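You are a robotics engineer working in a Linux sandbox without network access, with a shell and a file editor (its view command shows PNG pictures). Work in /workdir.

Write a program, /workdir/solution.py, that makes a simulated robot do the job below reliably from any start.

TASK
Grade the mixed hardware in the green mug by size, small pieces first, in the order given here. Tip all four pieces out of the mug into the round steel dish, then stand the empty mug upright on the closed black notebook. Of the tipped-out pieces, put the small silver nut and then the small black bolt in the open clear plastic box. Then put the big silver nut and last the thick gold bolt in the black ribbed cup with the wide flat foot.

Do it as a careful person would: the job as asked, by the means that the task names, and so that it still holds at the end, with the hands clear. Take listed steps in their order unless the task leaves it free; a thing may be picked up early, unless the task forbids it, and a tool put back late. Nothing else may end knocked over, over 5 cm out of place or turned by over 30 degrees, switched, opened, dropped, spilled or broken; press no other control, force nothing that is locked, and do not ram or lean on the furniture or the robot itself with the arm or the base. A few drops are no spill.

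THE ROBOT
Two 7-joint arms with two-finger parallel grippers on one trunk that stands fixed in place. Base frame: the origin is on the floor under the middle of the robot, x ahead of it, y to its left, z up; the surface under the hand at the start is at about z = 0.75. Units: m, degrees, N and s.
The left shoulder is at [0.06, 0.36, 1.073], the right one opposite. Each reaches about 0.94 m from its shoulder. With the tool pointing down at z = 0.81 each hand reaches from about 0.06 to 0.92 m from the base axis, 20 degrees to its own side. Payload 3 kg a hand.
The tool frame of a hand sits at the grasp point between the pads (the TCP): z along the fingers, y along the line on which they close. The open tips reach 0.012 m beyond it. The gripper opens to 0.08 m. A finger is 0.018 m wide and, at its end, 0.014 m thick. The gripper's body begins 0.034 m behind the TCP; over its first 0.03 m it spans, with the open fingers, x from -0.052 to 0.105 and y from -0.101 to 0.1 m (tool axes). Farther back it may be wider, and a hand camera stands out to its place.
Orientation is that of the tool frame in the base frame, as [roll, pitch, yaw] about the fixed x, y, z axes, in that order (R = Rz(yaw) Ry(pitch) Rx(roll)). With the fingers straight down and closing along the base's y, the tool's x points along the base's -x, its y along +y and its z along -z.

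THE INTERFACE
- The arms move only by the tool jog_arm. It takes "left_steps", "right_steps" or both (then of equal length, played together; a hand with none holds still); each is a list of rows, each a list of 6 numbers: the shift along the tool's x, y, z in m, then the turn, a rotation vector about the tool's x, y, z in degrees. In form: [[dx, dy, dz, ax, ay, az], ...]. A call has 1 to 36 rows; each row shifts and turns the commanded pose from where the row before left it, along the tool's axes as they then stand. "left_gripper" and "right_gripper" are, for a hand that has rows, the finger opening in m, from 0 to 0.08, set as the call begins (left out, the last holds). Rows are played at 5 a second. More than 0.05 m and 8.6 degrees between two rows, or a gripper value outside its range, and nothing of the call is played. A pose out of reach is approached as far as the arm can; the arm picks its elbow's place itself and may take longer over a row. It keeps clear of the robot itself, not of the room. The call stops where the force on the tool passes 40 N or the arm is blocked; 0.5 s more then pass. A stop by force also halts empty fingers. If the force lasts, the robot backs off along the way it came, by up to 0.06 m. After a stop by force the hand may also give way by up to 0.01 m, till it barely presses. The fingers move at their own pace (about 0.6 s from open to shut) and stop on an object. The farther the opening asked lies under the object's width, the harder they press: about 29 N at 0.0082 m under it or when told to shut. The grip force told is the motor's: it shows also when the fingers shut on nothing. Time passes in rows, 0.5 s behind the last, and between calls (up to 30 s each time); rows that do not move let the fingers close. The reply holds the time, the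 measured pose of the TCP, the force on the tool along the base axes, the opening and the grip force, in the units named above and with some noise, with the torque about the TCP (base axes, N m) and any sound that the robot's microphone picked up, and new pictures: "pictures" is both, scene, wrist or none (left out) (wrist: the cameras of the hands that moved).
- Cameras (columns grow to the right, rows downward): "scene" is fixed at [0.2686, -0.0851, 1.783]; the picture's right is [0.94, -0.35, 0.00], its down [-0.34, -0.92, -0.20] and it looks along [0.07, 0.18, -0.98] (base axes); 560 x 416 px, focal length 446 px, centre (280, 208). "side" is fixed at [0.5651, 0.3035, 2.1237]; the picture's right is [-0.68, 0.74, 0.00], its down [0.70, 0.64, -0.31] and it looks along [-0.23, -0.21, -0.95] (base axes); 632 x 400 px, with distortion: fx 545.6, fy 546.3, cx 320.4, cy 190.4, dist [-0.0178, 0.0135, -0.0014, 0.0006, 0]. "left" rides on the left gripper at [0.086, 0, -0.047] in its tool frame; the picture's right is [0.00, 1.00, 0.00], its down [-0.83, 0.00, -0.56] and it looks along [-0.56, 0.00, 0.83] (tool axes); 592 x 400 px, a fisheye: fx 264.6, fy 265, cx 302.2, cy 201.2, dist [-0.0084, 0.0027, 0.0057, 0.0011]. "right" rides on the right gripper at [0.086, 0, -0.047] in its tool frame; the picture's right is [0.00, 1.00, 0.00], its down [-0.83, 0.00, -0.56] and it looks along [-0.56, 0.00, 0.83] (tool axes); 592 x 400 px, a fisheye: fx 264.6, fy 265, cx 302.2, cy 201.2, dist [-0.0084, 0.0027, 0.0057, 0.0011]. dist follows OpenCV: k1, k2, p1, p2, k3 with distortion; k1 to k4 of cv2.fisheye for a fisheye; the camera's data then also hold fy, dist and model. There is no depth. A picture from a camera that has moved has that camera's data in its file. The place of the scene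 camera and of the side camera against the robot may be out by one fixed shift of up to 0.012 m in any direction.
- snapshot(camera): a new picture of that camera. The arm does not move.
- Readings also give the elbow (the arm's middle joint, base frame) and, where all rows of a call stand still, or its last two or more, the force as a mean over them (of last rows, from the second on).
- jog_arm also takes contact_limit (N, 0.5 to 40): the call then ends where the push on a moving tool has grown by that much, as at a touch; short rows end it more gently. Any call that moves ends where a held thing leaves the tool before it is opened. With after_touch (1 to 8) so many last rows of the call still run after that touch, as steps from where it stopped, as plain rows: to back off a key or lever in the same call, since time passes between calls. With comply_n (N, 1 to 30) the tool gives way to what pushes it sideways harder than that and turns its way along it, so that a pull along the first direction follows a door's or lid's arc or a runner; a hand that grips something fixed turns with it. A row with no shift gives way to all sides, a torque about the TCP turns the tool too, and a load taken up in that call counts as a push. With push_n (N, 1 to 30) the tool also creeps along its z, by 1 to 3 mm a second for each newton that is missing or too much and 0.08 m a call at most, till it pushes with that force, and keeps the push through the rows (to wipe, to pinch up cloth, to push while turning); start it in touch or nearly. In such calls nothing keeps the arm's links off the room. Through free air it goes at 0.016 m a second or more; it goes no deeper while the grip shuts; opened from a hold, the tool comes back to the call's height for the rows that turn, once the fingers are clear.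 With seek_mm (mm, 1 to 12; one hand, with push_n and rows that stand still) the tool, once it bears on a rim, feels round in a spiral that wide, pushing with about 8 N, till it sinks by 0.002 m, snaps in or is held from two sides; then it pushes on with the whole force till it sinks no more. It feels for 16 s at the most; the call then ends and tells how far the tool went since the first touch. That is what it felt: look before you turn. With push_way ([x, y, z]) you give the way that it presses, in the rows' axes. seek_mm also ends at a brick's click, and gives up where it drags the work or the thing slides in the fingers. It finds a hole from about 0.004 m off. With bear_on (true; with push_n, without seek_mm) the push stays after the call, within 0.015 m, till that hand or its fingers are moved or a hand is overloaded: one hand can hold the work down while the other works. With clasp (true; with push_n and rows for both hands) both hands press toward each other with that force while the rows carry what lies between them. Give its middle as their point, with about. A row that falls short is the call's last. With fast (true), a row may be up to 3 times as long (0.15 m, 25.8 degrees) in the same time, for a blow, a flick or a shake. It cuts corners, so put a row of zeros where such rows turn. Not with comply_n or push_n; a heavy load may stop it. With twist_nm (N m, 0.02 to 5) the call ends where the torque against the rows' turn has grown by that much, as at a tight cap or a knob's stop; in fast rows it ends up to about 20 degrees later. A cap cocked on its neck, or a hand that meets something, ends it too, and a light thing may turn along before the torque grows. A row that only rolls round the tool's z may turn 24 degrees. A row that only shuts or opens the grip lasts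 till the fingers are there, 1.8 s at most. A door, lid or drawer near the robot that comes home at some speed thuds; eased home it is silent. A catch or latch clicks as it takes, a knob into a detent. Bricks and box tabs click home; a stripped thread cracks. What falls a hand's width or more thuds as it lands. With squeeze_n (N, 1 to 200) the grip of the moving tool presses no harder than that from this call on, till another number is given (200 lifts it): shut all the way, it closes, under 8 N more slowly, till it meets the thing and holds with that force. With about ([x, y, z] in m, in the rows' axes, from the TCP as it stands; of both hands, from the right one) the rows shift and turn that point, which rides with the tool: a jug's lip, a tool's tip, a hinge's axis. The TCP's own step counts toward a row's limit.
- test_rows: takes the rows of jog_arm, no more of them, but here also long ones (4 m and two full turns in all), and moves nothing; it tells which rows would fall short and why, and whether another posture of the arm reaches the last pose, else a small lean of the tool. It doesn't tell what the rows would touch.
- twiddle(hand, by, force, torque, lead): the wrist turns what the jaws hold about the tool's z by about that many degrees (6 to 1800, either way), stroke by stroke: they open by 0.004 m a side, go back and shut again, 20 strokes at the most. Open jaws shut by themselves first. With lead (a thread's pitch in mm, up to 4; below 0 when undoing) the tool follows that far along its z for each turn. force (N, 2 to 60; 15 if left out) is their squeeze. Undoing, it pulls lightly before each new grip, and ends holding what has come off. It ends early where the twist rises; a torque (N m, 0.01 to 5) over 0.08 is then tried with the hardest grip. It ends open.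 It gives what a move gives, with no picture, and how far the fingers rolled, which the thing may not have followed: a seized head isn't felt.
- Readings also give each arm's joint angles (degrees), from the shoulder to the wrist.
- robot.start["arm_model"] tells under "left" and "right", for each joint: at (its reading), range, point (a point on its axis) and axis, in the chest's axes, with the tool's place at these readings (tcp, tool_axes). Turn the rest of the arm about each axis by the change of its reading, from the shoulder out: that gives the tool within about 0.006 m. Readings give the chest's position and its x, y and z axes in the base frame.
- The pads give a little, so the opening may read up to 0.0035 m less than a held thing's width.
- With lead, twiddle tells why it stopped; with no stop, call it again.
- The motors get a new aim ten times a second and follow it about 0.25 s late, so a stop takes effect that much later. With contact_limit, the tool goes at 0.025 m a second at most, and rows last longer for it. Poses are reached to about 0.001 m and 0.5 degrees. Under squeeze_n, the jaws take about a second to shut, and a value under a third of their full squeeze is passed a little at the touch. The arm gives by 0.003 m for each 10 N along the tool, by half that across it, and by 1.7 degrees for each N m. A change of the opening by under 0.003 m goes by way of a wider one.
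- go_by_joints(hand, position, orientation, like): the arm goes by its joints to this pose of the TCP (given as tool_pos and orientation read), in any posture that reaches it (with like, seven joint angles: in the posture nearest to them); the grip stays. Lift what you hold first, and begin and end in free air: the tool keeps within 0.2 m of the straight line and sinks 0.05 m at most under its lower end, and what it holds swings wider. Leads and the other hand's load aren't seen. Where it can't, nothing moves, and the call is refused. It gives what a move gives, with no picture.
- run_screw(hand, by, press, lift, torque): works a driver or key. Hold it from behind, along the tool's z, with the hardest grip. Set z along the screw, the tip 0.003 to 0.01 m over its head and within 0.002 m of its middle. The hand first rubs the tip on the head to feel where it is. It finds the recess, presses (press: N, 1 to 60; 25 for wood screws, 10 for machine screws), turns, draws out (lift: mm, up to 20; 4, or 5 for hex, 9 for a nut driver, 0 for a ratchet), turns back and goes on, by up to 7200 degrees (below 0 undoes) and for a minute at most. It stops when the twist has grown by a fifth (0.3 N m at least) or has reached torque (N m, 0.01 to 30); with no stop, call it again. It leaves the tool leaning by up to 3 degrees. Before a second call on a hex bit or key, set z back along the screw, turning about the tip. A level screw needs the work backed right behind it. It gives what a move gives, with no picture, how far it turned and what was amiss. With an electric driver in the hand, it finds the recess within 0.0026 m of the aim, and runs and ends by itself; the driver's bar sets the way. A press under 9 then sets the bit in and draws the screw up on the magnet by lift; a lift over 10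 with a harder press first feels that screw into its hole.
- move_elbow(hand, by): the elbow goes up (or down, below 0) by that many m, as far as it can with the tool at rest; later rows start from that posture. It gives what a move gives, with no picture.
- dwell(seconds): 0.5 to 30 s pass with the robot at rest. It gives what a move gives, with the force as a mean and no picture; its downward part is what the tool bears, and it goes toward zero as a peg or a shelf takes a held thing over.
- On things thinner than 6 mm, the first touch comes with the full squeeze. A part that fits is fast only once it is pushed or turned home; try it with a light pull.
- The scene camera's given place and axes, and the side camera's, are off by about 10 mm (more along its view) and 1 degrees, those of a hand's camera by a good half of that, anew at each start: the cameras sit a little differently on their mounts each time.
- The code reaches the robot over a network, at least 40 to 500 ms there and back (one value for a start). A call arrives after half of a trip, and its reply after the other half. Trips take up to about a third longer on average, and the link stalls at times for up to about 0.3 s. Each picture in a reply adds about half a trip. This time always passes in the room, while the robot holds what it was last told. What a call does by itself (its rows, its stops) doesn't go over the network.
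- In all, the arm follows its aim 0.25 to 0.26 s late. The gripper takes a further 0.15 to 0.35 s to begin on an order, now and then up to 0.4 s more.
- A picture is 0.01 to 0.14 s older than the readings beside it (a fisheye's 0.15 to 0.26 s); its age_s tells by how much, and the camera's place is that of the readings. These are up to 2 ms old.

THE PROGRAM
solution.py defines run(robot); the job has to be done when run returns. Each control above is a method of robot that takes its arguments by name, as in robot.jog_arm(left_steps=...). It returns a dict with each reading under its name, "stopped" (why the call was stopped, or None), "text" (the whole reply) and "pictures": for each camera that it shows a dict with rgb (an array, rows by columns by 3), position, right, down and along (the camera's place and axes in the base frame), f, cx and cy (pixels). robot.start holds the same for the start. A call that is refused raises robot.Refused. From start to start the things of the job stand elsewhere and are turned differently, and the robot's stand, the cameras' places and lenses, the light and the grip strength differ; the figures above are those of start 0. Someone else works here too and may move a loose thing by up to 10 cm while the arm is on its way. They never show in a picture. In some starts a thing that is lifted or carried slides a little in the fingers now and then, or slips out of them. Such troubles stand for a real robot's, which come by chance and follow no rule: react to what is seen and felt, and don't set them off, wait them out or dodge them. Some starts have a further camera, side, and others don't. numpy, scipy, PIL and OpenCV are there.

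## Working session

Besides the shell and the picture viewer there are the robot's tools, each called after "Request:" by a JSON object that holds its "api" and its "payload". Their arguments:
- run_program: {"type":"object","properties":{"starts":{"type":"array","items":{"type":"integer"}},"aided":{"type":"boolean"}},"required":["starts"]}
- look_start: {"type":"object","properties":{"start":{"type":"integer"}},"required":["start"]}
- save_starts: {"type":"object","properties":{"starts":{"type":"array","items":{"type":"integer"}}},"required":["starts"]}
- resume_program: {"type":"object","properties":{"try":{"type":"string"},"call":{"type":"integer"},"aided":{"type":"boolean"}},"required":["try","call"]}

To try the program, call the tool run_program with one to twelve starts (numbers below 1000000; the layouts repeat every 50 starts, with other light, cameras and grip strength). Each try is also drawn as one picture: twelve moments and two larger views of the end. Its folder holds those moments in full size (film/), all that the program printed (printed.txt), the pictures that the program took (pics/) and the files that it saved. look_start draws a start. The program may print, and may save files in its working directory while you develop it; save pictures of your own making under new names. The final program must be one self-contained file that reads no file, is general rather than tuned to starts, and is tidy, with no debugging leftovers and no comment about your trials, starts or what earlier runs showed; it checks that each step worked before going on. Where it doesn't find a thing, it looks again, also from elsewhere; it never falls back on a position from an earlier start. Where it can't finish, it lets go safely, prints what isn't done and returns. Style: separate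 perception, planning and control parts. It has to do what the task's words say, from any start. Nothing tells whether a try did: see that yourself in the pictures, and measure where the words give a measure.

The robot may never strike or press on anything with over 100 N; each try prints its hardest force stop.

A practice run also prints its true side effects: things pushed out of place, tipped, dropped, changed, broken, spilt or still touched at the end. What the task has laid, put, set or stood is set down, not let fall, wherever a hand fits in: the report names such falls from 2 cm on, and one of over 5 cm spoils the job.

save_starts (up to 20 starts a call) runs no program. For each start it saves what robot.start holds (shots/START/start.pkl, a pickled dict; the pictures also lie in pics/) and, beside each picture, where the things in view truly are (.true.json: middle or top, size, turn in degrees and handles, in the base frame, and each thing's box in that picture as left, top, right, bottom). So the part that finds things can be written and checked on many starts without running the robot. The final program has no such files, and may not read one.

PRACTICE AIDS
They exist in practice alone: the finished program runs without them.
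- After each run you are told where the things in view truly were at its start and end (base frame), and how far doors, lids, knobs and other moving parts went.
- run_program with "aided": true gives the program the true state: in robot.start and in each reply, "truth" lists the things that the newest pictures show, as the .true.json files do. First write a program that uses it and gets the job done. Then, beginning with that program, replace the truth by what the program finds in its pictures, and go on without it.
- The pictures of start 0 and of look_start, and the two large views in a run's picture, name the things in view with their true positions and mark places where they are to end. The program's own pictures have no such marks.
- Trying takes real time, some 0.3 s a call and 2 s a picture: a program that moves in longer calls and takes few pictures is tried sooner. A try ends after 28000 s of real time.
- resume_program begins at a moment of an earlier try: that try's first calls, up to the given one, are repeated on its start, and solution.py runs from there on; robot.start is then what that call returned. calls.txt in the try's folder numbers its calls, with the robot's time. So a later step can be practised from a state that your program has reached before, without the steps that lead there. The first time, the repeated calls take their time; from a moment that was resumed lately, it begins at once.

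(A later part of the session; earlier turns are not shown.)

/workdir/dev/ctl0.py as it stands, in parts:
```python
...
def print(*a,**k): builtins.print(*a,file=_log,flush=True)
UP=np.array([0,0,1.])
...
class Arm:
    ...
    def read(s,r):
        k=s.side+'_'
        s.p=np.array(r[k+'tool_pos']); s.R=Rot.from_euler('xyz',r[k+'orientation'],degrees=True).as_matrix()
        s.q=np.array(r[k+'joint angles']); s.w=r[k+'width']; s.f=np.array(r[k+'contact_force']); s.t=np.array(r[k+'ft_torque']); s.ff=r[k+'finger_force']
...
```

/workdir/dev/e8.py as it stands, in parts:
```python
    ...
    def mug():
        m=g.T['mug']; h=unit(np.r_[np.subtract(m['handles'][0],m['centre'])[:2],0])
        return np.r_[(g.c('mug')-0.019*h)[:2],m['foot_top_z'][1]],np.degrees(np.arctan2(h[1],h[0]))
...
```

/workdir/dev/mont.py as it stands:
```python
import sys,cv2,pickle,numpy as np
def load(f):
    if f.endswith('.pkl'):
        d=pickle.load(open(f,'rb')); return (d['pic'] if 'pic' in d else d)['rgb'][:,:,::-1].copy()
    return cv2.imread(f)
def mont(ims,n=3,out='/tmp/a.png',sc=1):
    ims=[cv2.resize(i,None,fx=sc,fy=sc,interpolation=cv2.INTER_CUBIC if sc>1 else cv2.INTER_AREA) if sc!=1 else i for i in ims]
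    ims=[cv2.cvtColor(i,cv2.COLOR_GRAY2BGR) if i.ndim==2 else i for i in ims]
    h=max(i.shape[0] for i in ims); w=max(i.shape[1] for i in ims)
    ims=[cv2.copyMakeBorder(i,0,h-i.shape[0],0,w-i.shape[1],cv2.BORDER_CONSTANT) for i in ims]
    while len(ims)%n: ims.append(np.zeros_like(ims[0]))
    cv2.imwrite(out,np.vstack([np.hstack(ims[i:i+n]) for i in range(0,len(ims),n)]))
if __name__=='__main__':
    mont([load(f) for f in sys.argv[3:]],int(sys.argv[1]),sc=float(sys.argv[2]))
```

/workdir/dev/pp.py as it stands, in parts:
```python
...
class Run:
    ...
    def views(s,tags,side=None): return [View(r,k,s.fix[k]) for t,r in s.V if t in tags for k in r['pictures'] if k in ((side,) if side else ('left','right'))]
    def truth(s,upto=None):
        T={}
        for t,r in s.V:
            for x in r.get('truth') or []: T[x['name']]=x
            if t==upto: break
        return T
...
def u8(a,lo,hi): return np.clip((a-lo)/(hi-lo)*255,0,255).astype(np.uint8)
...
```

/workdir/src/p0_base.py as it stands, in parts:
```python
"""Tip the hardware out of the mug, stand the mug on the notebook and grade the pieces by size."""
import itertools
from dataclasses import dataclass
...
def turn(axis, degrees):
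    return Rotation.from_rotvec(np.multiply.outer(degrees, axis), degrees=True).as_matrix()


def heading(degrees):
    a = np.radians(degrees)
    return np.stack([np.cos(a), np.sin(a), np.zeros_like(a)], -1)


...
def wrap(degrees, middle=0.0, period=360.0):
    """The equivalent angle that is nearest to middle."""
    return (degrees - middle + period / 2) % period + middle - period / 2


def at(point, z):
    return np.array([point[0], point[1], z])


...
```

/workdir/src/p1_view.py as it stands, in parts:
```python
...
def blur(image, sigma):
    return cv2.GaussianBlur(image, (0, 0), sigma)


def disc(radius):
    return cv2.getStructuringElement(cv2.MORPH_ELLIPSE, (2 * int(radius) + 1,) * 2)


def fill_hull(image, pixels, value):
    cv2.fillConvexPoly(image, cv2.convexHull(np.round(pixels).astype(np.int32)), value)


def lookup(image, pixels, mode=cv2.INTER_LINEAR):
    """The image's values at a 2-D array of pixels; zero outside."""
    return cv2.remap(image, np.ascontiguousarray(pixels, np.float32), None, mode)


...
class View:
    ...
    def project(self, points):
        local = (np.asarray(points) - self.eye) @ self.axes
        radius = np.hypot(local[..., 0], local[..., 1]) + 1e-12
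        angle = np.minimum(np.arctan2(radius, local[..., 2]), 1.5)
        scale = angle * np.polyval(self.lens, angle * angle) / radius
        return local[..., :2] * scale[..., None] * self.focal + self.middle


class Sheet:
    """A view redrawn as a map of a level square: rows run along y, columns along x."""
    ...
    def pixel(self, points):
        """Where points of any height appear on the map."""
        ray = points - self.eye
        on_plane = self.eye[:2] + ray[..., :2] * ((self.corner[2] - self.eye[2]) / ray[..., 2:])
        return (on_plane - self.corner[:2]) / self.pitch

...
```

View /tmp/a.png

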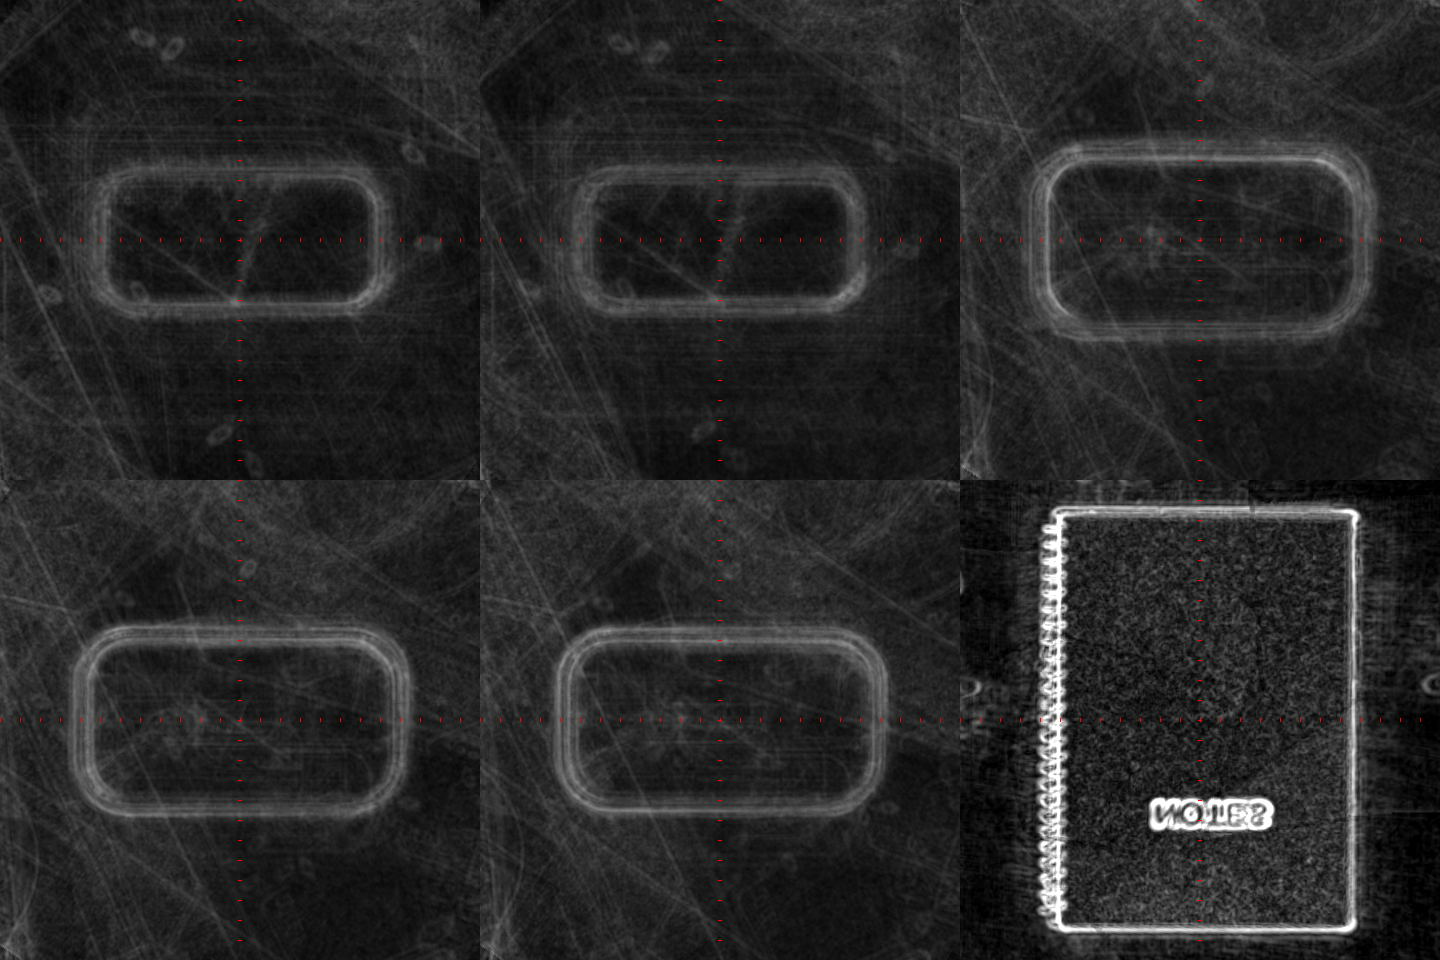

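```bash
cd /workdir && cat > src/p3_things.py <<'E'
# ======================================================================================
# Perception: mug, dish, notebook, box and cup
# ======================================================================================

@dataclass(frozen=True)
class Outline:
    """A level rectangle with round corners (or a circle), at a height over the thing's foot."""
    z: float
    half_x: float
    half_y: float
    corner: float

    def distance(self, points):
        """Signed distance on the plan: below zero inside."""
        q = np.abs(points[..., :2]) - [self.half_x - self.corner, self.half_y - self.corner]
        return np.linalg.norm(np.maximum(q, 0), axis=-1) + np.minimum(q.max(-1), 0) - self.corner


def circle(z, radius):
    return Outline(z, radius, radius, radius)


@dataclass(frozen=True)
class Shape:
    """A thing's outlines, the top one first; the tint that it shows inside the last; the least score."""
    name: str
    outlines: tuple
    tint: str
    enough: float

    @property
    def top(self):
        return self.outlines[0]


MUG = Shape("green mug", (circle(0.095, 0.0378), circle(0.05, 0.039)), "green", 0.0)
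DISH = Shape("steel dish", (circle(0.0425, 0.074), circle(0.0135, 0.0625)), "grey", 0.0)
NOTEBOOK = Shape("black notebook", (Outline(0.012, 0.076, 0.105, 0.004),), "black", 0.0)
BOX = Shape("clear box", (Outline(0.059, 0.081, 0.045, 0.022), Outline(0.058, 0.074, 0.039, 0.017),
                          Outline(0.002, 0.068, 0.032, 0.014)), "grey", 0.0)
CUP = Shape("black cup", (circle(0.024, 0.028), circle(0.003, 0.035)), "black", 0.0)


@dataclass
class Thing:
    shape: Shape
    foot: np.ndarray
    yaw: float
    score: float

    @property
    def rim(self):
        return self.foot + self.shape.top.z * UP

    def distance(self, points, outline):
        return outline.distance((points - self.foot) @ turn(UP, self.yaw))


def tint_map(view, tint):
    """How green, black or grey each pixel is beside the wood, which fills most of a picture."""
    log = np.log(blur(view.rgb.astype(np.float32), 1.0) + 6)
    seen = log[view.clear > 0][::7]
    woody = seen[seen.mean(1) > np.percentile(seen.mean(1), 60)]
    red, green, blue = np.moveaxis(log - np.median(woody, 0), 2, 0)
    if tint == "green":
        return np.clip((green - np.maximum(red, blue)) / 0.3 - 0.5, 0, 1)
    if tint == "black":
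        return np.clip(-green / 0.4 - 2.0, 0, 1) * (green - red < 0.6)
    return np.clip((blue - red) / 0.15 - 0.2, 0, 1) * (green > -1.2) * (green - np.maximum(red, blue) < 0.15)


def match_shape(views, shape, middle, reach, pitch, yaws):
    """The place within reach of middle, on its level, where the shape's outlines and tint fit best."""
    size = int(np.hypot(shape.top.half_x, shape.top.half_y) / pitch + 0.016 / pitch)
    span = int(reach / pitch) + size
    grid = pitch * np.dstack(np.meshgrid(np.arange(-span, span + 1), np.arange(-span, span + 1), 0))
    edges, weights = np.zeros((2, len(shape.outlines)) + grid.shape[:2] + (2,), np.float32)
    tints, tint_weights = np.zeros((2,) + grid.shape[:2], np.float32)
    for view in views:
        sheet = Sheet(view, middle + shape.top.z * UP, span * pitch, pitch)
        weight = (sheet.clear / (1 + (sheet.grain / 0.0018) ** 4)).astype(np.float32)
        if shape is not MUG:
            weight *= 1 - cv2.dilate(lookup(tint_map(view, "green"), view.project(sheet.points)), disc(0.003 / pitch))
        field = sheet.edges(0.1, 1.2) * weight[..., None]
        for i, outline in enumerate(shape.outlines):
            points = middle + outline.z * UP + grid
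            pixels = sheet.pixel(points)
            edges[i] += lookup(field, pixels)
            weights[i] += lookup(weight, pixels)[..., None]
        weight = lookup(weight, pixels)
        tints += weight * lookup(tint_map(view, shape.tint), view.project(points))
        tint_weights += weight
    edges /= weights + 0.2
    tints = (tints - 0.3 * tint_weights) / (tint_weights + 0.2)
    stencil = grid[span - size:span + size + 1, span - size:span + size + 1]
    best = Thing(shape, middle, 0.0, -1.0)
    for yaw in yaws:
        score = 0.0
        for outline, layer in zip(shape.outlines, edges):
            distance = outline.distance(stencil @ turn(UP, yaw))
            band = np.exp(-0.5 * (distance / (0.6 * pitch)) ** 2)
            normal = 2 * np.arctan2(*np.gradient(distance))
            for channel, wave in enumerate((-np.cos(normal), -np.sin(normal))):
                score += cv2.filter2D(layer[..., channel], -1, band * wave / band.sum()) / len(edges)
        inside, around = distance < -0.002, (distance > 0.006) & (distance < 0.015)
        score += 0.4 * cv2.filter2D(tints, -1, inside / inside.sum() - 0.7 * around / around.sum())
        _, peak, _, (u, v) = cv2.minMaxLoc(score[size:-size, size:-size])
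        if peak > best.score:
            best = Thing(shape, middle + grid[v + size, u + size], yaw, peak)
    return best


def find_thing(views, shape, middle, reach):
    """Finds a thing whose foot is level with middle, first coarsely and then finely; None if unseen."""
    round_ = shape.top.corner == shape.top.half_x
    rough = match_shape(views, shape, middle, reach, 0.002, [0.0] if round_ else np.arange(0, 180, 5.0))
    if rough.score < shape.enough:
        return None
    fine = match_shape(views, shape, rough.foot, 0.005, 0.0007, [0.0] if round_ else rough.yaw + np.arange(-4, 4.1, 1.0))
    fine.score = rough.score
    return fine


def handle_side(views, mug):
    """The azimuth at which the handle stands out from the mug."""
    angles = np.arange(0, 360, 3.0)
    loop = np.array([(0.052, 0.081), (0.060, 0.081), (0.067, 0.075), (0.072, 0.066), (0.073, 0.055)])
    points = mug.foot + heading(angles)[:, None] * loop[:, :1] + loop[:, 1:] * UP
    body = np.vstack([at(mug.foot, z) + 0.041 * heading(angles) for z in (mug.foot[2], mug.rim[2])])
    votes = 0.0
    for view in views:
        green = (tint_map(view, "green") - 0.3) * view.clear
        fill_hull(green, view.project(body), 0)
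        votes = votes + lookup(green, view.project(points)).mean(1)
    return angles[np.argmax(sum(np.roll(votes, k) for k in range(-2, 3)))]


E
cat > dev/t8.py <<'E'
from pp import *
SH=[(MUG,'mug',['mug']),(DISH,'steel parts dish',['carry']),(DISH,'steel parts dish',['dishtop']),(NOTEBOOK,'notebook',['book']),(BOX,'spares box',['box']),(CUP,'ribbed end cap',['cap'])]
for run in sys.argv[1:]:
    r=Run(run); T=r.truth('mug'); V=r.views(['start','survey']); V=[v for v in V if v.eye[2]>1.05]+[v for v in V if v.eye[2]<=1.05][-2:]
    out=[];t=time.time()
    for sh,n,tags in SH:
        c=at(T[n]['centre'],0.75)+([0,.019,0] if sh is MUG else 0)
        f=lambda th:'%.2f %s'%(th.score,np.round((th.foot-c)[:2]*1e3).astype(int))+(' y%d'%wrap(th.yaw-T[n]['yaw'],0,180) if sh in(BOX,NOTEBOOK) else '')
        s=n[:4]
        if tags!=['dishtop']: s+=' '+f(find_thing(V,sh,np.array([0.6,0.05,0.7505]),0.5))
        W=r.views(tags,'left' if tags==['dishtop'] else None); th=find_thing(W,sh,c+[0.03,0.02,0.0005],0.12); s+=' / '+f(th)
        if sh is MUG: s+=' h%d'%handle_side(W,th)
        out.append(s)
    print(run[4:],'%.0fs'%(time.time()-t),' | '.join(out),flush=True)
E
cd dev; export OMP_NUM_THREADS=1; (python3 t8.py 009_start2 009_start37 010_start6 010_start7 > /tmp/o1 &  python3 t8.py 010_start8 010_start9 010_start10 010_start11 > /tmp/o2; wait); cat /tmp/o1 /tmp/o2
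```

```text
start2 29s mug 0.24 [1 0] / 0.19 [0 0] h273 | stee 0.46 [1 2] / 0.09 [-1  3] | stee / 0.30 [0 0] | note 0.77 [-1 -1] y0 / 0.48 [ 0 -1] y0 | spar 0.20 [-182 -746] y-22 / 0.12 [84 43] y14 | ribb 0.94 [0 0] / 0.87 [0 0]
start37 30s mug 0.33 [0 0] / 0.20 [-3  1] h273 | stee 0.33 [1 0] / 0.06 [ -64 -100] | stee / 0.36 [1 0] | note 0.58 [-6  8] y0 / 0.45 [-1  4] y-1 | spar 0.19 [-402 -695] y-6 / 0.10 [-1 -1] y0 | ribb 0.71 [ 1 -2] / 0.91 [2 1]
start6 31s mug 0.28 [0 0] / 0.25 [-1  0] h270 | stee 0.48 [1 0] / 0.11 [-2  2] | stee / 0.28 [ 1 -1] | note 0.86 [-1  6] y0 / 0.37 [-1  5] y0 | spar 0.24 [-172  170] y-27 / 0.14 [-1 -1] y0 | ribb 0.55 [-385 -291] / 0.91 [1 0]
start7 34s mug 0.24 [-1  2] / 0.21 [-1  1] h270 | stee 0.33 [0 2] / 0.18 [ 0 -2] | stee / 0.43 [ 1 -1] | note 0.72 [-2  0] y0 / 0.42 [-2 -1] y0 | spar 0.25 [-173  263] y-58 / 0.20 [ 0 -3] y0 | ribb 0.73 [ 3 -2] / 0.84 [ 1 -1]
start8 31s mug 0.28 [1 0] / 0.18 [ 1 -1] h273 | stee 0.49 [0 1] / 0.15 [ 8 -5] | stee / 0.28 [-1  0] | note 0.80 [-1  0] y0 / 0.59 [ 0 -1] y0 | spar 0.34 [-1 -2] y-1 / 0.28 [-1 -1] y1 | ribb 0.91 [ 0 -1] / 0.89 [-1 -1]
start9 30s mug 0.31 [0 0] / 0.23 [-1  0] h273 | stee 0.24 [2 1] / 0.15 [ 0 -2] | stee / 0.17 [1 1] | note 0.75 [-1  0] y0 / 0.38 [-1  2] y0 | spar 0.23 [ 1 -2] y0 / 0.26 [39 52] y1 | ribb 0.63 [2 1] / 0.89 [1 1]
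start10 31s mug 0.17 [-1  1] / 0.20 [ 1 -1] h273 | stee 0.22 [2 1] / 0.18 [ 3 -3] | stee / 0.21 [-1  0] | note 0.88 [-1 -1] y0 / 0.54 [ 0 -2] y0 | spar 0.34 [-1 -2] y2 / 0.22 [-45 -24] y89 | ribb 0.94 [1 0] / 0.80 [-1 -1]
start11 33s mug 0.23 [ 2 -1] / 0.22 [ 1 -1] h270 | stee 0.26 [0 2] / 0.13 [  7 -13] | stee / 0.25 [0 1] | note 0.78 [ 5 -1] y0 / 0.46 [1 0] y0 | spar 0.23 [-214  372] y34 / 0.18 [37 51] y-1 | ribb 0.62 [0 0] / 0.91 [0 0]
```

```bash
cd /workdir/dev && python3 - <<'E'
from pp import *
ims=[]
for run,tag,k in (('009_start2','box',0),('010_start10','box',0),('010_start11','survey',0),('009_start37','survey',0),('010_start11','carry',0),('010_start7','survey',0)):
    r=Run(run); v=r.views([tag])[k]
    log=np.log(blur(v.rgb.astype(np.float32),1)+6); w=log[...,0]-log[...,2]; m=np.median(w[v.clear>0])
    ims+=[(v.rgb*(0.5+0.5*v.clear[...,None])).astype(np.uint8)[:,:,::-1],u8(w-m,-0.3,0.2)]
mont(ims,4,sc=0.8)
E
```

```text
(no output)
```

View /tmp/a.png

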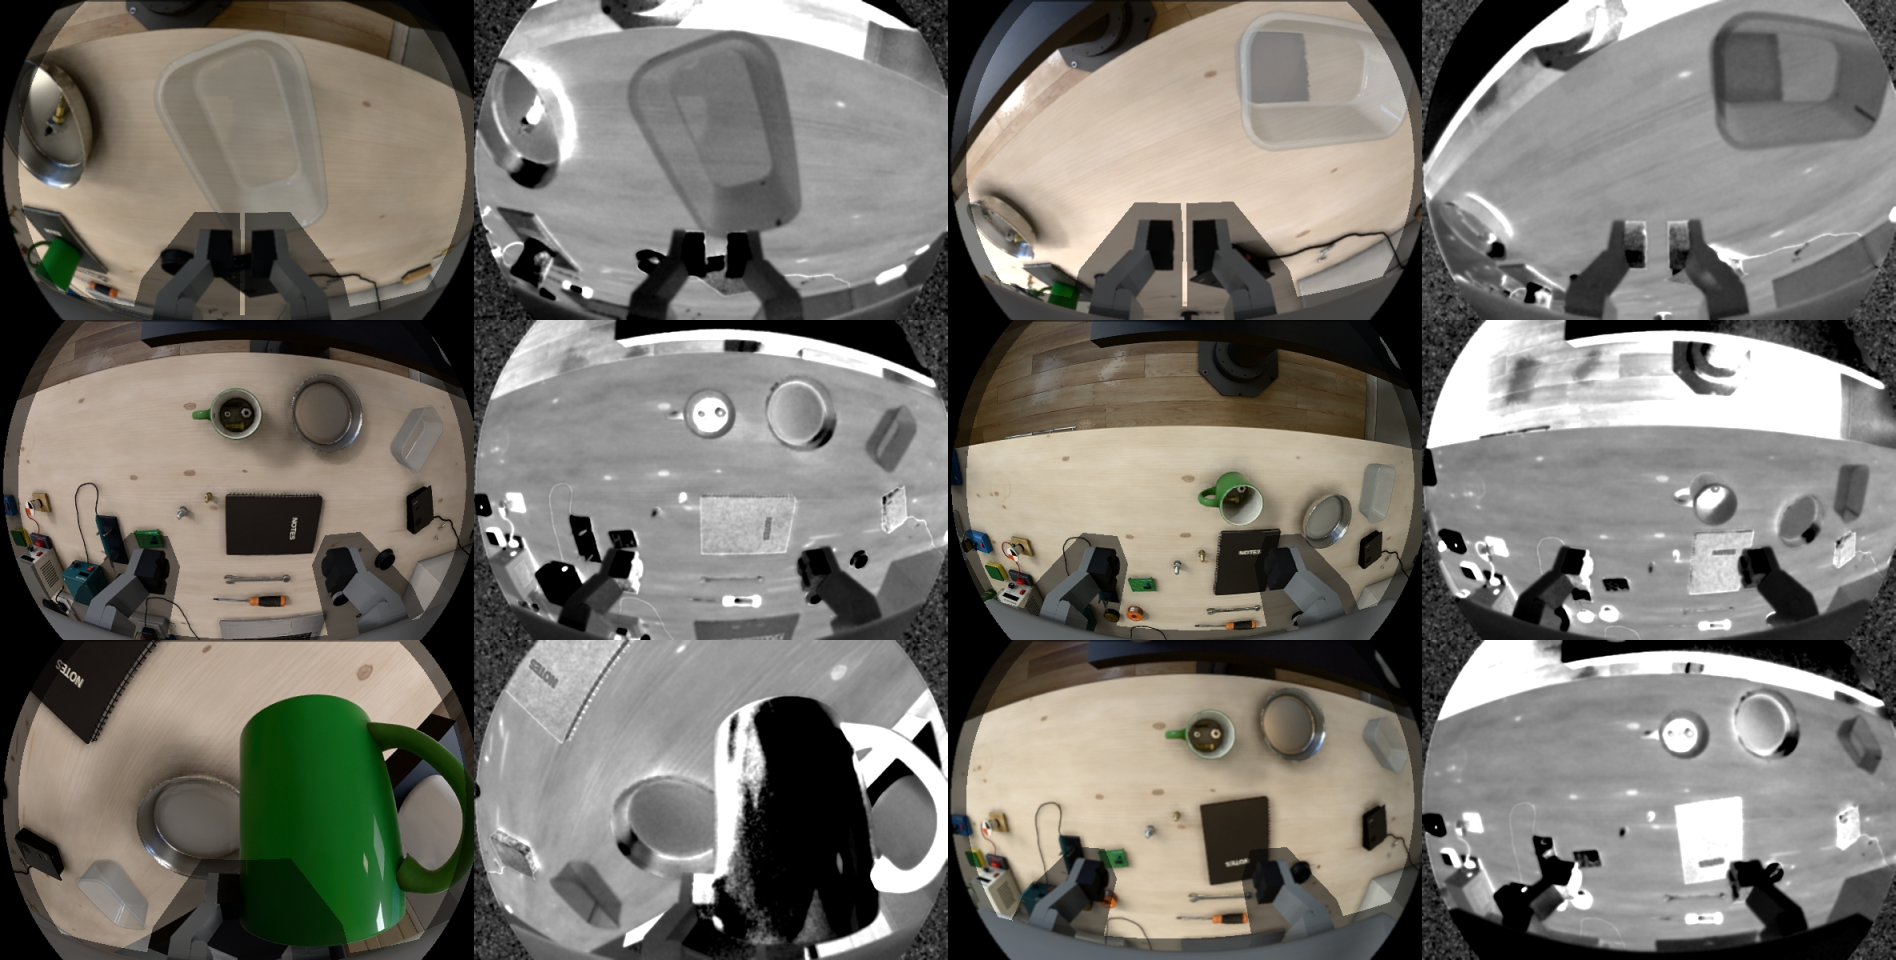

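```bash
cd /workdir && for s in 7 9 10 11; do tail -3 runs/010_start$s/log.txt | cut -c1-140; done; python3 - <<'E'
s=open('src/p3_things.py').read()
a=s.index('@dataclass(frozen=True)\nclass Shape'); b=s.index('@dataclass\nclass Thing')
s=s[:a]+'''@dataclass(frozen=True)
class Shape:
    """A thing's top and base outlines, its tint, the weights of the cues, and the least score."""
    name: str
    top: Outline
    base: Outline
    tint: str
    weights: tuple          # edge of the top, edge of the base, tint step at the top, tint in the base
    enough: float


MUG = Shape("green mug", circle(0.095, 0.0378), circle(0.03, 0.039), "green", (0.7, 0.0, 0.0, 0.6), 0.0)
DISH = Shape("steel dish", circle(0.0425, 0.074), circle(0.0135, 0.0625), "dim", (0.8, 0.5, 0.3, 0.1), 0.0)
NOTEBOOK = Shape("black notebook", Outline(0.012, 0.076, 0.105, 0.004), Outline(0.012, 0.07, 0.1, 0.004),
                 "black", (0.3, 0.0, 0.4, 0.5), 0.0)
BOX = Shape("clear box", Outline(0.058, 0.081, 0.045, 0.022), Outline(0.002, 0.068, 0.032, 0.014),
            "pale", (0.5, 0.3, 0.9, 0.1), 0.0)
CUP = Shape("black cup", circle(0.024, 0.028), circle(0.003, 0.035), "black", (0.5, 0.5, 0.0, 0.4), 0.0)


'''+s[b:]
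a=s.index('def tint_map'); b=s.index('def find_thing')
s=s[:a]+'''@functools.lru_cache(maxsize=32)
def tint_map(view, tint):
    """How green, black, dim or pale each pixel is beside the wood, which fills most of a picture."""
    log = np.log(blur(view.rgb.astype(np.float32), 1.0) + 6)
    seen = log[view.clear > 0][::7]
    woody = seen[seen.mean(1) > np.percentile(seen.mean(1), 55)]
    red, green, blue = np.moveaxis(log - np.median(woody, 0), 2, 0)
    if tint == "green":
        return np.clip((green - np.maximum(red, blue)) / 0.3 - 0.5, 0, 1)
    if tint == "black":
        return np.clip(-green / 0.4 - 2.0, 0, 1) * (green - red < 0.6)
    if tint == "dim":
        return np.clip(-green / 0.7, 0, 1) * (green > -1.5)
    return np.clip((blue - red + 0.05) / 0.17, 0, 1.3) * (green > -0.6) * (blue - red < 0.35)


def level_cues(views, shape, middle, span, pitch):
    """Edges and tint on the levels of the shape's two outlines, averaged over the views."""
    cues = np.zeros((2, 2 * span + 1, 2 * span + 1, 4), np.float32)
    for view in views:
        sheet = Sheet(view, middle + shape.top.z * UP, span * pitch, pitch)
        weight = (sheet.clear / (1 + (sheet.grain / 0.0018) ** 4)).astype(np.float32)
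        pixels = view.project(sheet.points)
        if shape is not MUG:
            weight *= 1 - cv2.dilate(lookup(tint_map(view, "green"), pixels), disc(0.003 / pitch))
        tint = lookup(tint_map(view, shape.tint), pixels)
        layer = np.dstack([sheet.edges(0.1, 1.2), tint, np.ones_like(tint)]) * weight[..., None]
        cues[0] += layer
        cues[1] += lookup(layer, sheet.pixel(sheet.points + (shape.base.z - shape.top.z) * UP))
    return cues / (cues[..., 3:] + 0.2)


def match_shape(views, shape, middle, reach, pitch, yaws, taken=()):
    """The place within reach of middle, on its level, where the shape's outlines and tint fit best."""
    size = int((np.hypot(shape.top.half_x, shape.top.half_y) + 0.01) / pitch)
    span = int(reach / pitch) + size
    grid = pitch * np.dstack(np.meshgrid(np.arange(-span, span + 1), np.arange(-span, span + 1), 0))
    stencil = grid[span - size:span + size + 1, span - size:span + size + 1]
    top, base = level_cues(views, shape, middle, span, pitch)
    free = np.ones(grid.shape[:2], bool)
    for thing in taken:
        free &= thing.distance(middle + grid, thing.shape.top) > 0.02

    def mean(image, where):
        return cv2.filter2D(image, -1, where / np.abs(where).sum())

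    def edge(cue, distance):
        band = np.exp(-0.5 * (distance / (0.6 * pitch)) ** 2)
        normal = 2 * np.arctan2(*np.gradient(distance))
        return -sum(cv2.filter2D(cue[..., i], -1, band * wave(normal) / band.sum())
                    for i, wave in enumerate((np.cos, np.sin)))

    best = Thing(shape, middle, 0.0, -1.0)
    for yaw in yaws:
        above, below = (outline.distance(stencil @ turn(UP, yaw)) for outline in (shape.top, shape.base))
        inner, outer = np.abs(above + 0.0035) < 0.0035, np.abs(above - 0.0035) < 0.0035
        seen = [mean(top[..., 3], band) for band in (inner, outer)]
        step = (mean(top[..., 2], inner) / (seen[0] + 0.01) - mean(top[..., 2], outer) / (seen[1] + 0.01)) * seen[1]
        cues = edge(top, above), edge(base, below), step, mean(base[..., 2], below < 0)
        score = sum(weight * cue for weight, cue in zip(shape.weights, cues)) * free
        _, peak, _, (u, v) = cv2.minMaxLoc(score[size:-size, size:-size])
        DBG.append(score[size:-size, size:-size])
        if peak > best.score:
            best = Thing(shape, middle + grid[v + size, u + size], yaw, peak)
    return best


'''+s[b:]
s=s.replace("def find_thing(views, shape, middle, reach):","def find_thing(views, shape, middle, reach, taken=()):").replace("[0.0] if round_ else np.arange(0, 180, 5.0))","[0.0] if round_ else np.arange(0, 180, 7.5), taken)").replace("np.arange(-4, 4.1, 1.0)","np.arange(-6, 6.1, 1.5)")
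open('src/p3_things.py','w').write(s)
s=open('src/p0_base.py').read().replace("import itertools","import functools\nimport itertools"); open('src/p0_base.py','w').write(s)
E
cat > dev/t8.py <<'E'
import pp
from pp import *
pp.DBG=DBG=[]
SH=[(MUG,'mug',['mug']),(DISH,'steel parts dish',['carry']),(DISH,'steel parts dish',['dishtop']),(NOTEBOOK,'notebook',['book']),(BOX,'spares box',['box']),(CUP,'ribbed end cap',['cap'])]
def second():
    m=np.max([d for d in DBG if d.shape==DBG[0].shape],0); DBG.clear(); _,_,_,p=cv2.minMaxLoc(m); cv2.circle(m,p,14,0,-1); return m.max()
for run in sys.argv[1:]:
    r=Run(run); T=r.truth('mug'); V=r.views(['start','survey']); V=[v for v in V if v.eye[2]>1.05]+[v for v in V if v.eye[2]<=1.05][-2:]
    out=[];t=time.time(); taken=[]
    for sh,n,tags in SH:
        c=at(T[n]['centre'],0.75)+([0,.019,0] if sh is MUG else 0)
        f=lambda th:'%.2f(%.2f) %s'%(th.score,second(),np.round((th.foot-c)[:2]*1e3).astype(int))+(' y%d'%wrap(th.yaw-T[n]['yaw'],0,180) if sh in(BOX,NOTEBOOK) else '')
        s=n[:2]
        if tags!=['dishtop']: th=find_thing(V,sh,np.array([0.6,0.05,0.7505]),0.5,taken); s+=' '+f(th); taken.append(th)
        W=r.views(tags,'left' if tags==['dishtop'] else None); th=find_thing(W,sh,c+[0.03,0.02,0.0005],0.12); s+=' / '+f(th)
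        if sh is MUG: s+=' h%d'%handle_side(W,th)
        out.append(s)
    print(run[9:],'%.0fs'%(time.time()-t),' | '.join(out),flush=True)
E
cd dev; export OMP_NUM_THREADS=1; (python3 t8.py 009_start2 009_start37 010_start6 010_start7 > /tmp/o1 &  python3 t8.py 010_start8 010_start9 010_start10 010_start11 > /tmp/o2; wait); cat /tmp/o1 /tmp/o2
```

```text
left t=98.4 err [-1.2 -0.8 -0.8] 0.36 q [  8.9  17.1  46.9 139.2 -24.3  31.1 -14.2] f [ 0.   0.6 -0.7] w 0.0081
left t=102.2 err [ 2.5 -1.9 -0.4] 0.51 q [-10.4 -26.3  44.9 173.8  37.3  31.1  -2.3] f [-0.1  0.6 -0.7] w 0.0081
left t=105.7 err [-2.   2.2  0.8] 0.20 q [ -1.6  50.7  36.7  87.6 -35.   53.7  18.7] f [ 0.5 -0.3 -0.4] w 0.0081
left t=93.3 err [0.1 0.1 0.2] 0.25 q [ 41.8   5.9  14.6 148.   -3.4  26.5 -30.7] f [ 1.  -0.1  0.4] w 0.0083
left t=97.3 err [ 0.6 -1.6  0.5] 0.33 q [ 21.5 -20.9 -33.6 172.2 -25.3  27.8  12.1] f [-0.3  0.6  0.4] w 0.0083
left t=100.7 err [ 1.7 -0.5  0.1] 0.20 q [ 37.7  41.1 -18.2  95.9  17.   45.7 -10. ] f [-0.3  0.2  0.8] w 0.0083
left t=92.3 err [ 0.1 -0.7 -0.9] 0.41 q [ 34.1  17.9  25.9 132.  -14.   32.9 -19.5] f [ 0.   0.5 -1.3] w 0.0087
left t=96.3 err [   5.9 -127.8   -2.1] 23.70 q [-33.6 -98.8  89.2 173.8  90.1  98.7 -51.1] f [0.1 0.6 0. ] w 0.0087
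left t=99.5 err [-0.1  1.3 -3.7] 0.22 q [-79.3 -81.6  99.1 103.5  83.8  79.4 -40.2] f [ 0.8  0.8 -0.4] w 0.0087
left t=95.5 err [-0.2  0.2  0.1] 0.45 q [ 39.8  19.3  18.7 128.5 -10.2  33.6 -24. ] f [0.7 1.  0.5] w 0.0072
left t=99.3 err [0.4 0.8 0. ] 0.10 q [ 29.2  -6.7   6.2 160.8   1.5  25.8  34. ] f [-0.8 -0.2 -0.4] w 0.0072
left t=102.5 err [-1.1 -0.5  0. ] 0.21 q [16.7 42.   0.5 91.8 -0.5 46.1  0.3] f [-0.5  0.2 -0.2] w 0.0072
2 42s mu 0.52(0.28) [1 0] / 0.29(0.18) [0 0] h273 | st 0.53(0.19) [1 2] / 0.11(0.10) [41 48] | st / 0.62(0.20) [0 0] | no 0.71(0.49) [-2  5] y0 / 0.35(0.29) [-1  4] y0 | sp 0.58(0.35) [-1 -1] y0 / 0.43(0.25) [ 0 -3] y0 | ri 0.95(0.51) [0 0] / 0.93(0.50) [0 0]
37 40s mu 0.62(0.36) [-1  2] / 0.36(0.21) [-3  1] h273 | st 0.58(0.21) [1 0] / 0.11(0.10) [39 18] | st / 0.71(0.18) [1 0] | no 0.60(0.44) [-3  5] y0 / 0.38(0.30) [-1  3] y0 | sp 0.51(0.31) [ 0 -2] y1 / 0.38(0.28) [ 1 -1] y0 | ri 0.73(0.45) [ 1 -1] / 1.01(0.46) [2 1]
6 35s mu 0.49(0.30) [0 0] / 0.35(0.19) [-1  0] h270 | st 0.69(0.16) [1 0] / 0.23(0.16) [10 -9] | st / 0.60(0.21) [ 1 -1] | no 0.80(0.55) [-1  5] y0 / 0.30(0.25) [-1  5] y0 | sp 0.57(0.32) [ 0 -2] y0 / 0.44(0.28) [ 1 -1] y0 | ri 0.56(0.48) [ 0 -1] / 1.01(0.40) [1 0]
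7 34s mu 0.47(0.29) [0 2] / 0.30(0.19) [-1  1] h270 | st 0.45(0.17) [0 2] / 0.25(0.19) [ 0 -2] | st / 0.71(0.22) [ 1 -1] | no 0.75(0.52) [-2  0] y0 / 0.36(0.29) [-2 -1] y0 | sp 0.49(0.27) [ 0 -3] y0 / 0.51(0.30) [ 1 -2] y1 | ri 0.75(0.50) [ 3 -2] / 0.92(0.28) [ 1 -1]
8 42s mu 0.56(0.29) [1 0] / 0.31(0.22) [ 1 -1] h270 | st 0.53(0.18) [0 1] / 0.25(0.13) [ 8 -5] | st / 0.58(0.20) [-1  0] | no 0.68(0.48) [-2  0] y0 / 0.36(0.29) [ 1 -1] y0 | sp 0.54(0.28) [ 0 -3] y0 / 0.50(0.33) [-1 -1] y0 | ri 0.93(0.46) [ 0 -1] / 0.95(0.50) [-1 -1]
9 41s mu 0.55(0.28) [0 0] / 0.37(0.20) [-1  0] h273 | st 0.39(0.19) [2 1] / 0.30(0.14) [ 0 -2] | st / 0.47(0.22) [1 1] | no 0.72(0.52) [-1  0] y0 / 0.30(0.27) [5 2] y0 | sp 0.54(0.29) [ 0 -1] y0 / 0.57(0.40) [ 1 -1] y1 | ri 0.66(0.48) [1 1] / 0.97(0.33) [1 1]
10 35s mu 0.33(0.16) [2 0] / 0.37(0.20) [ 1 -1] h273 | st 0.37(0.22) [1 1] / 0.27(0.14) [ 3 -4] | st / 0.54(0.23) [-1  0] | no 0.79(0.52) [-1 -1] y0 / 0.42(0.33) [ 1 -2] y0 | sp 0.55(0.28) [-1 -2] y2 / 0.41(0.26) [ 0 -1] y-1 | ri 0.97(0.49) [1 0] / 0.86(0.25) [-1 -1]
11 34s mu 0.47(0.25) [ 1 -1] / 0.37(0.23) [ 1 -1] h270 | st 0.43(0.18) [0 2] / 0.25(0.13) [  7 -13] | st / 0.57(0.19) [0 1] | no 0.75(0.53) [ 0 -1] y0 / 0.37(0.31) [1 0] y0 | sp 0.52(0.30) [0 0] y0 / 0.49(0.30) [ 1 -1] y0 | ri 0.65(0.48) [0 0] / 0.99(0.26) [0 0]
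```

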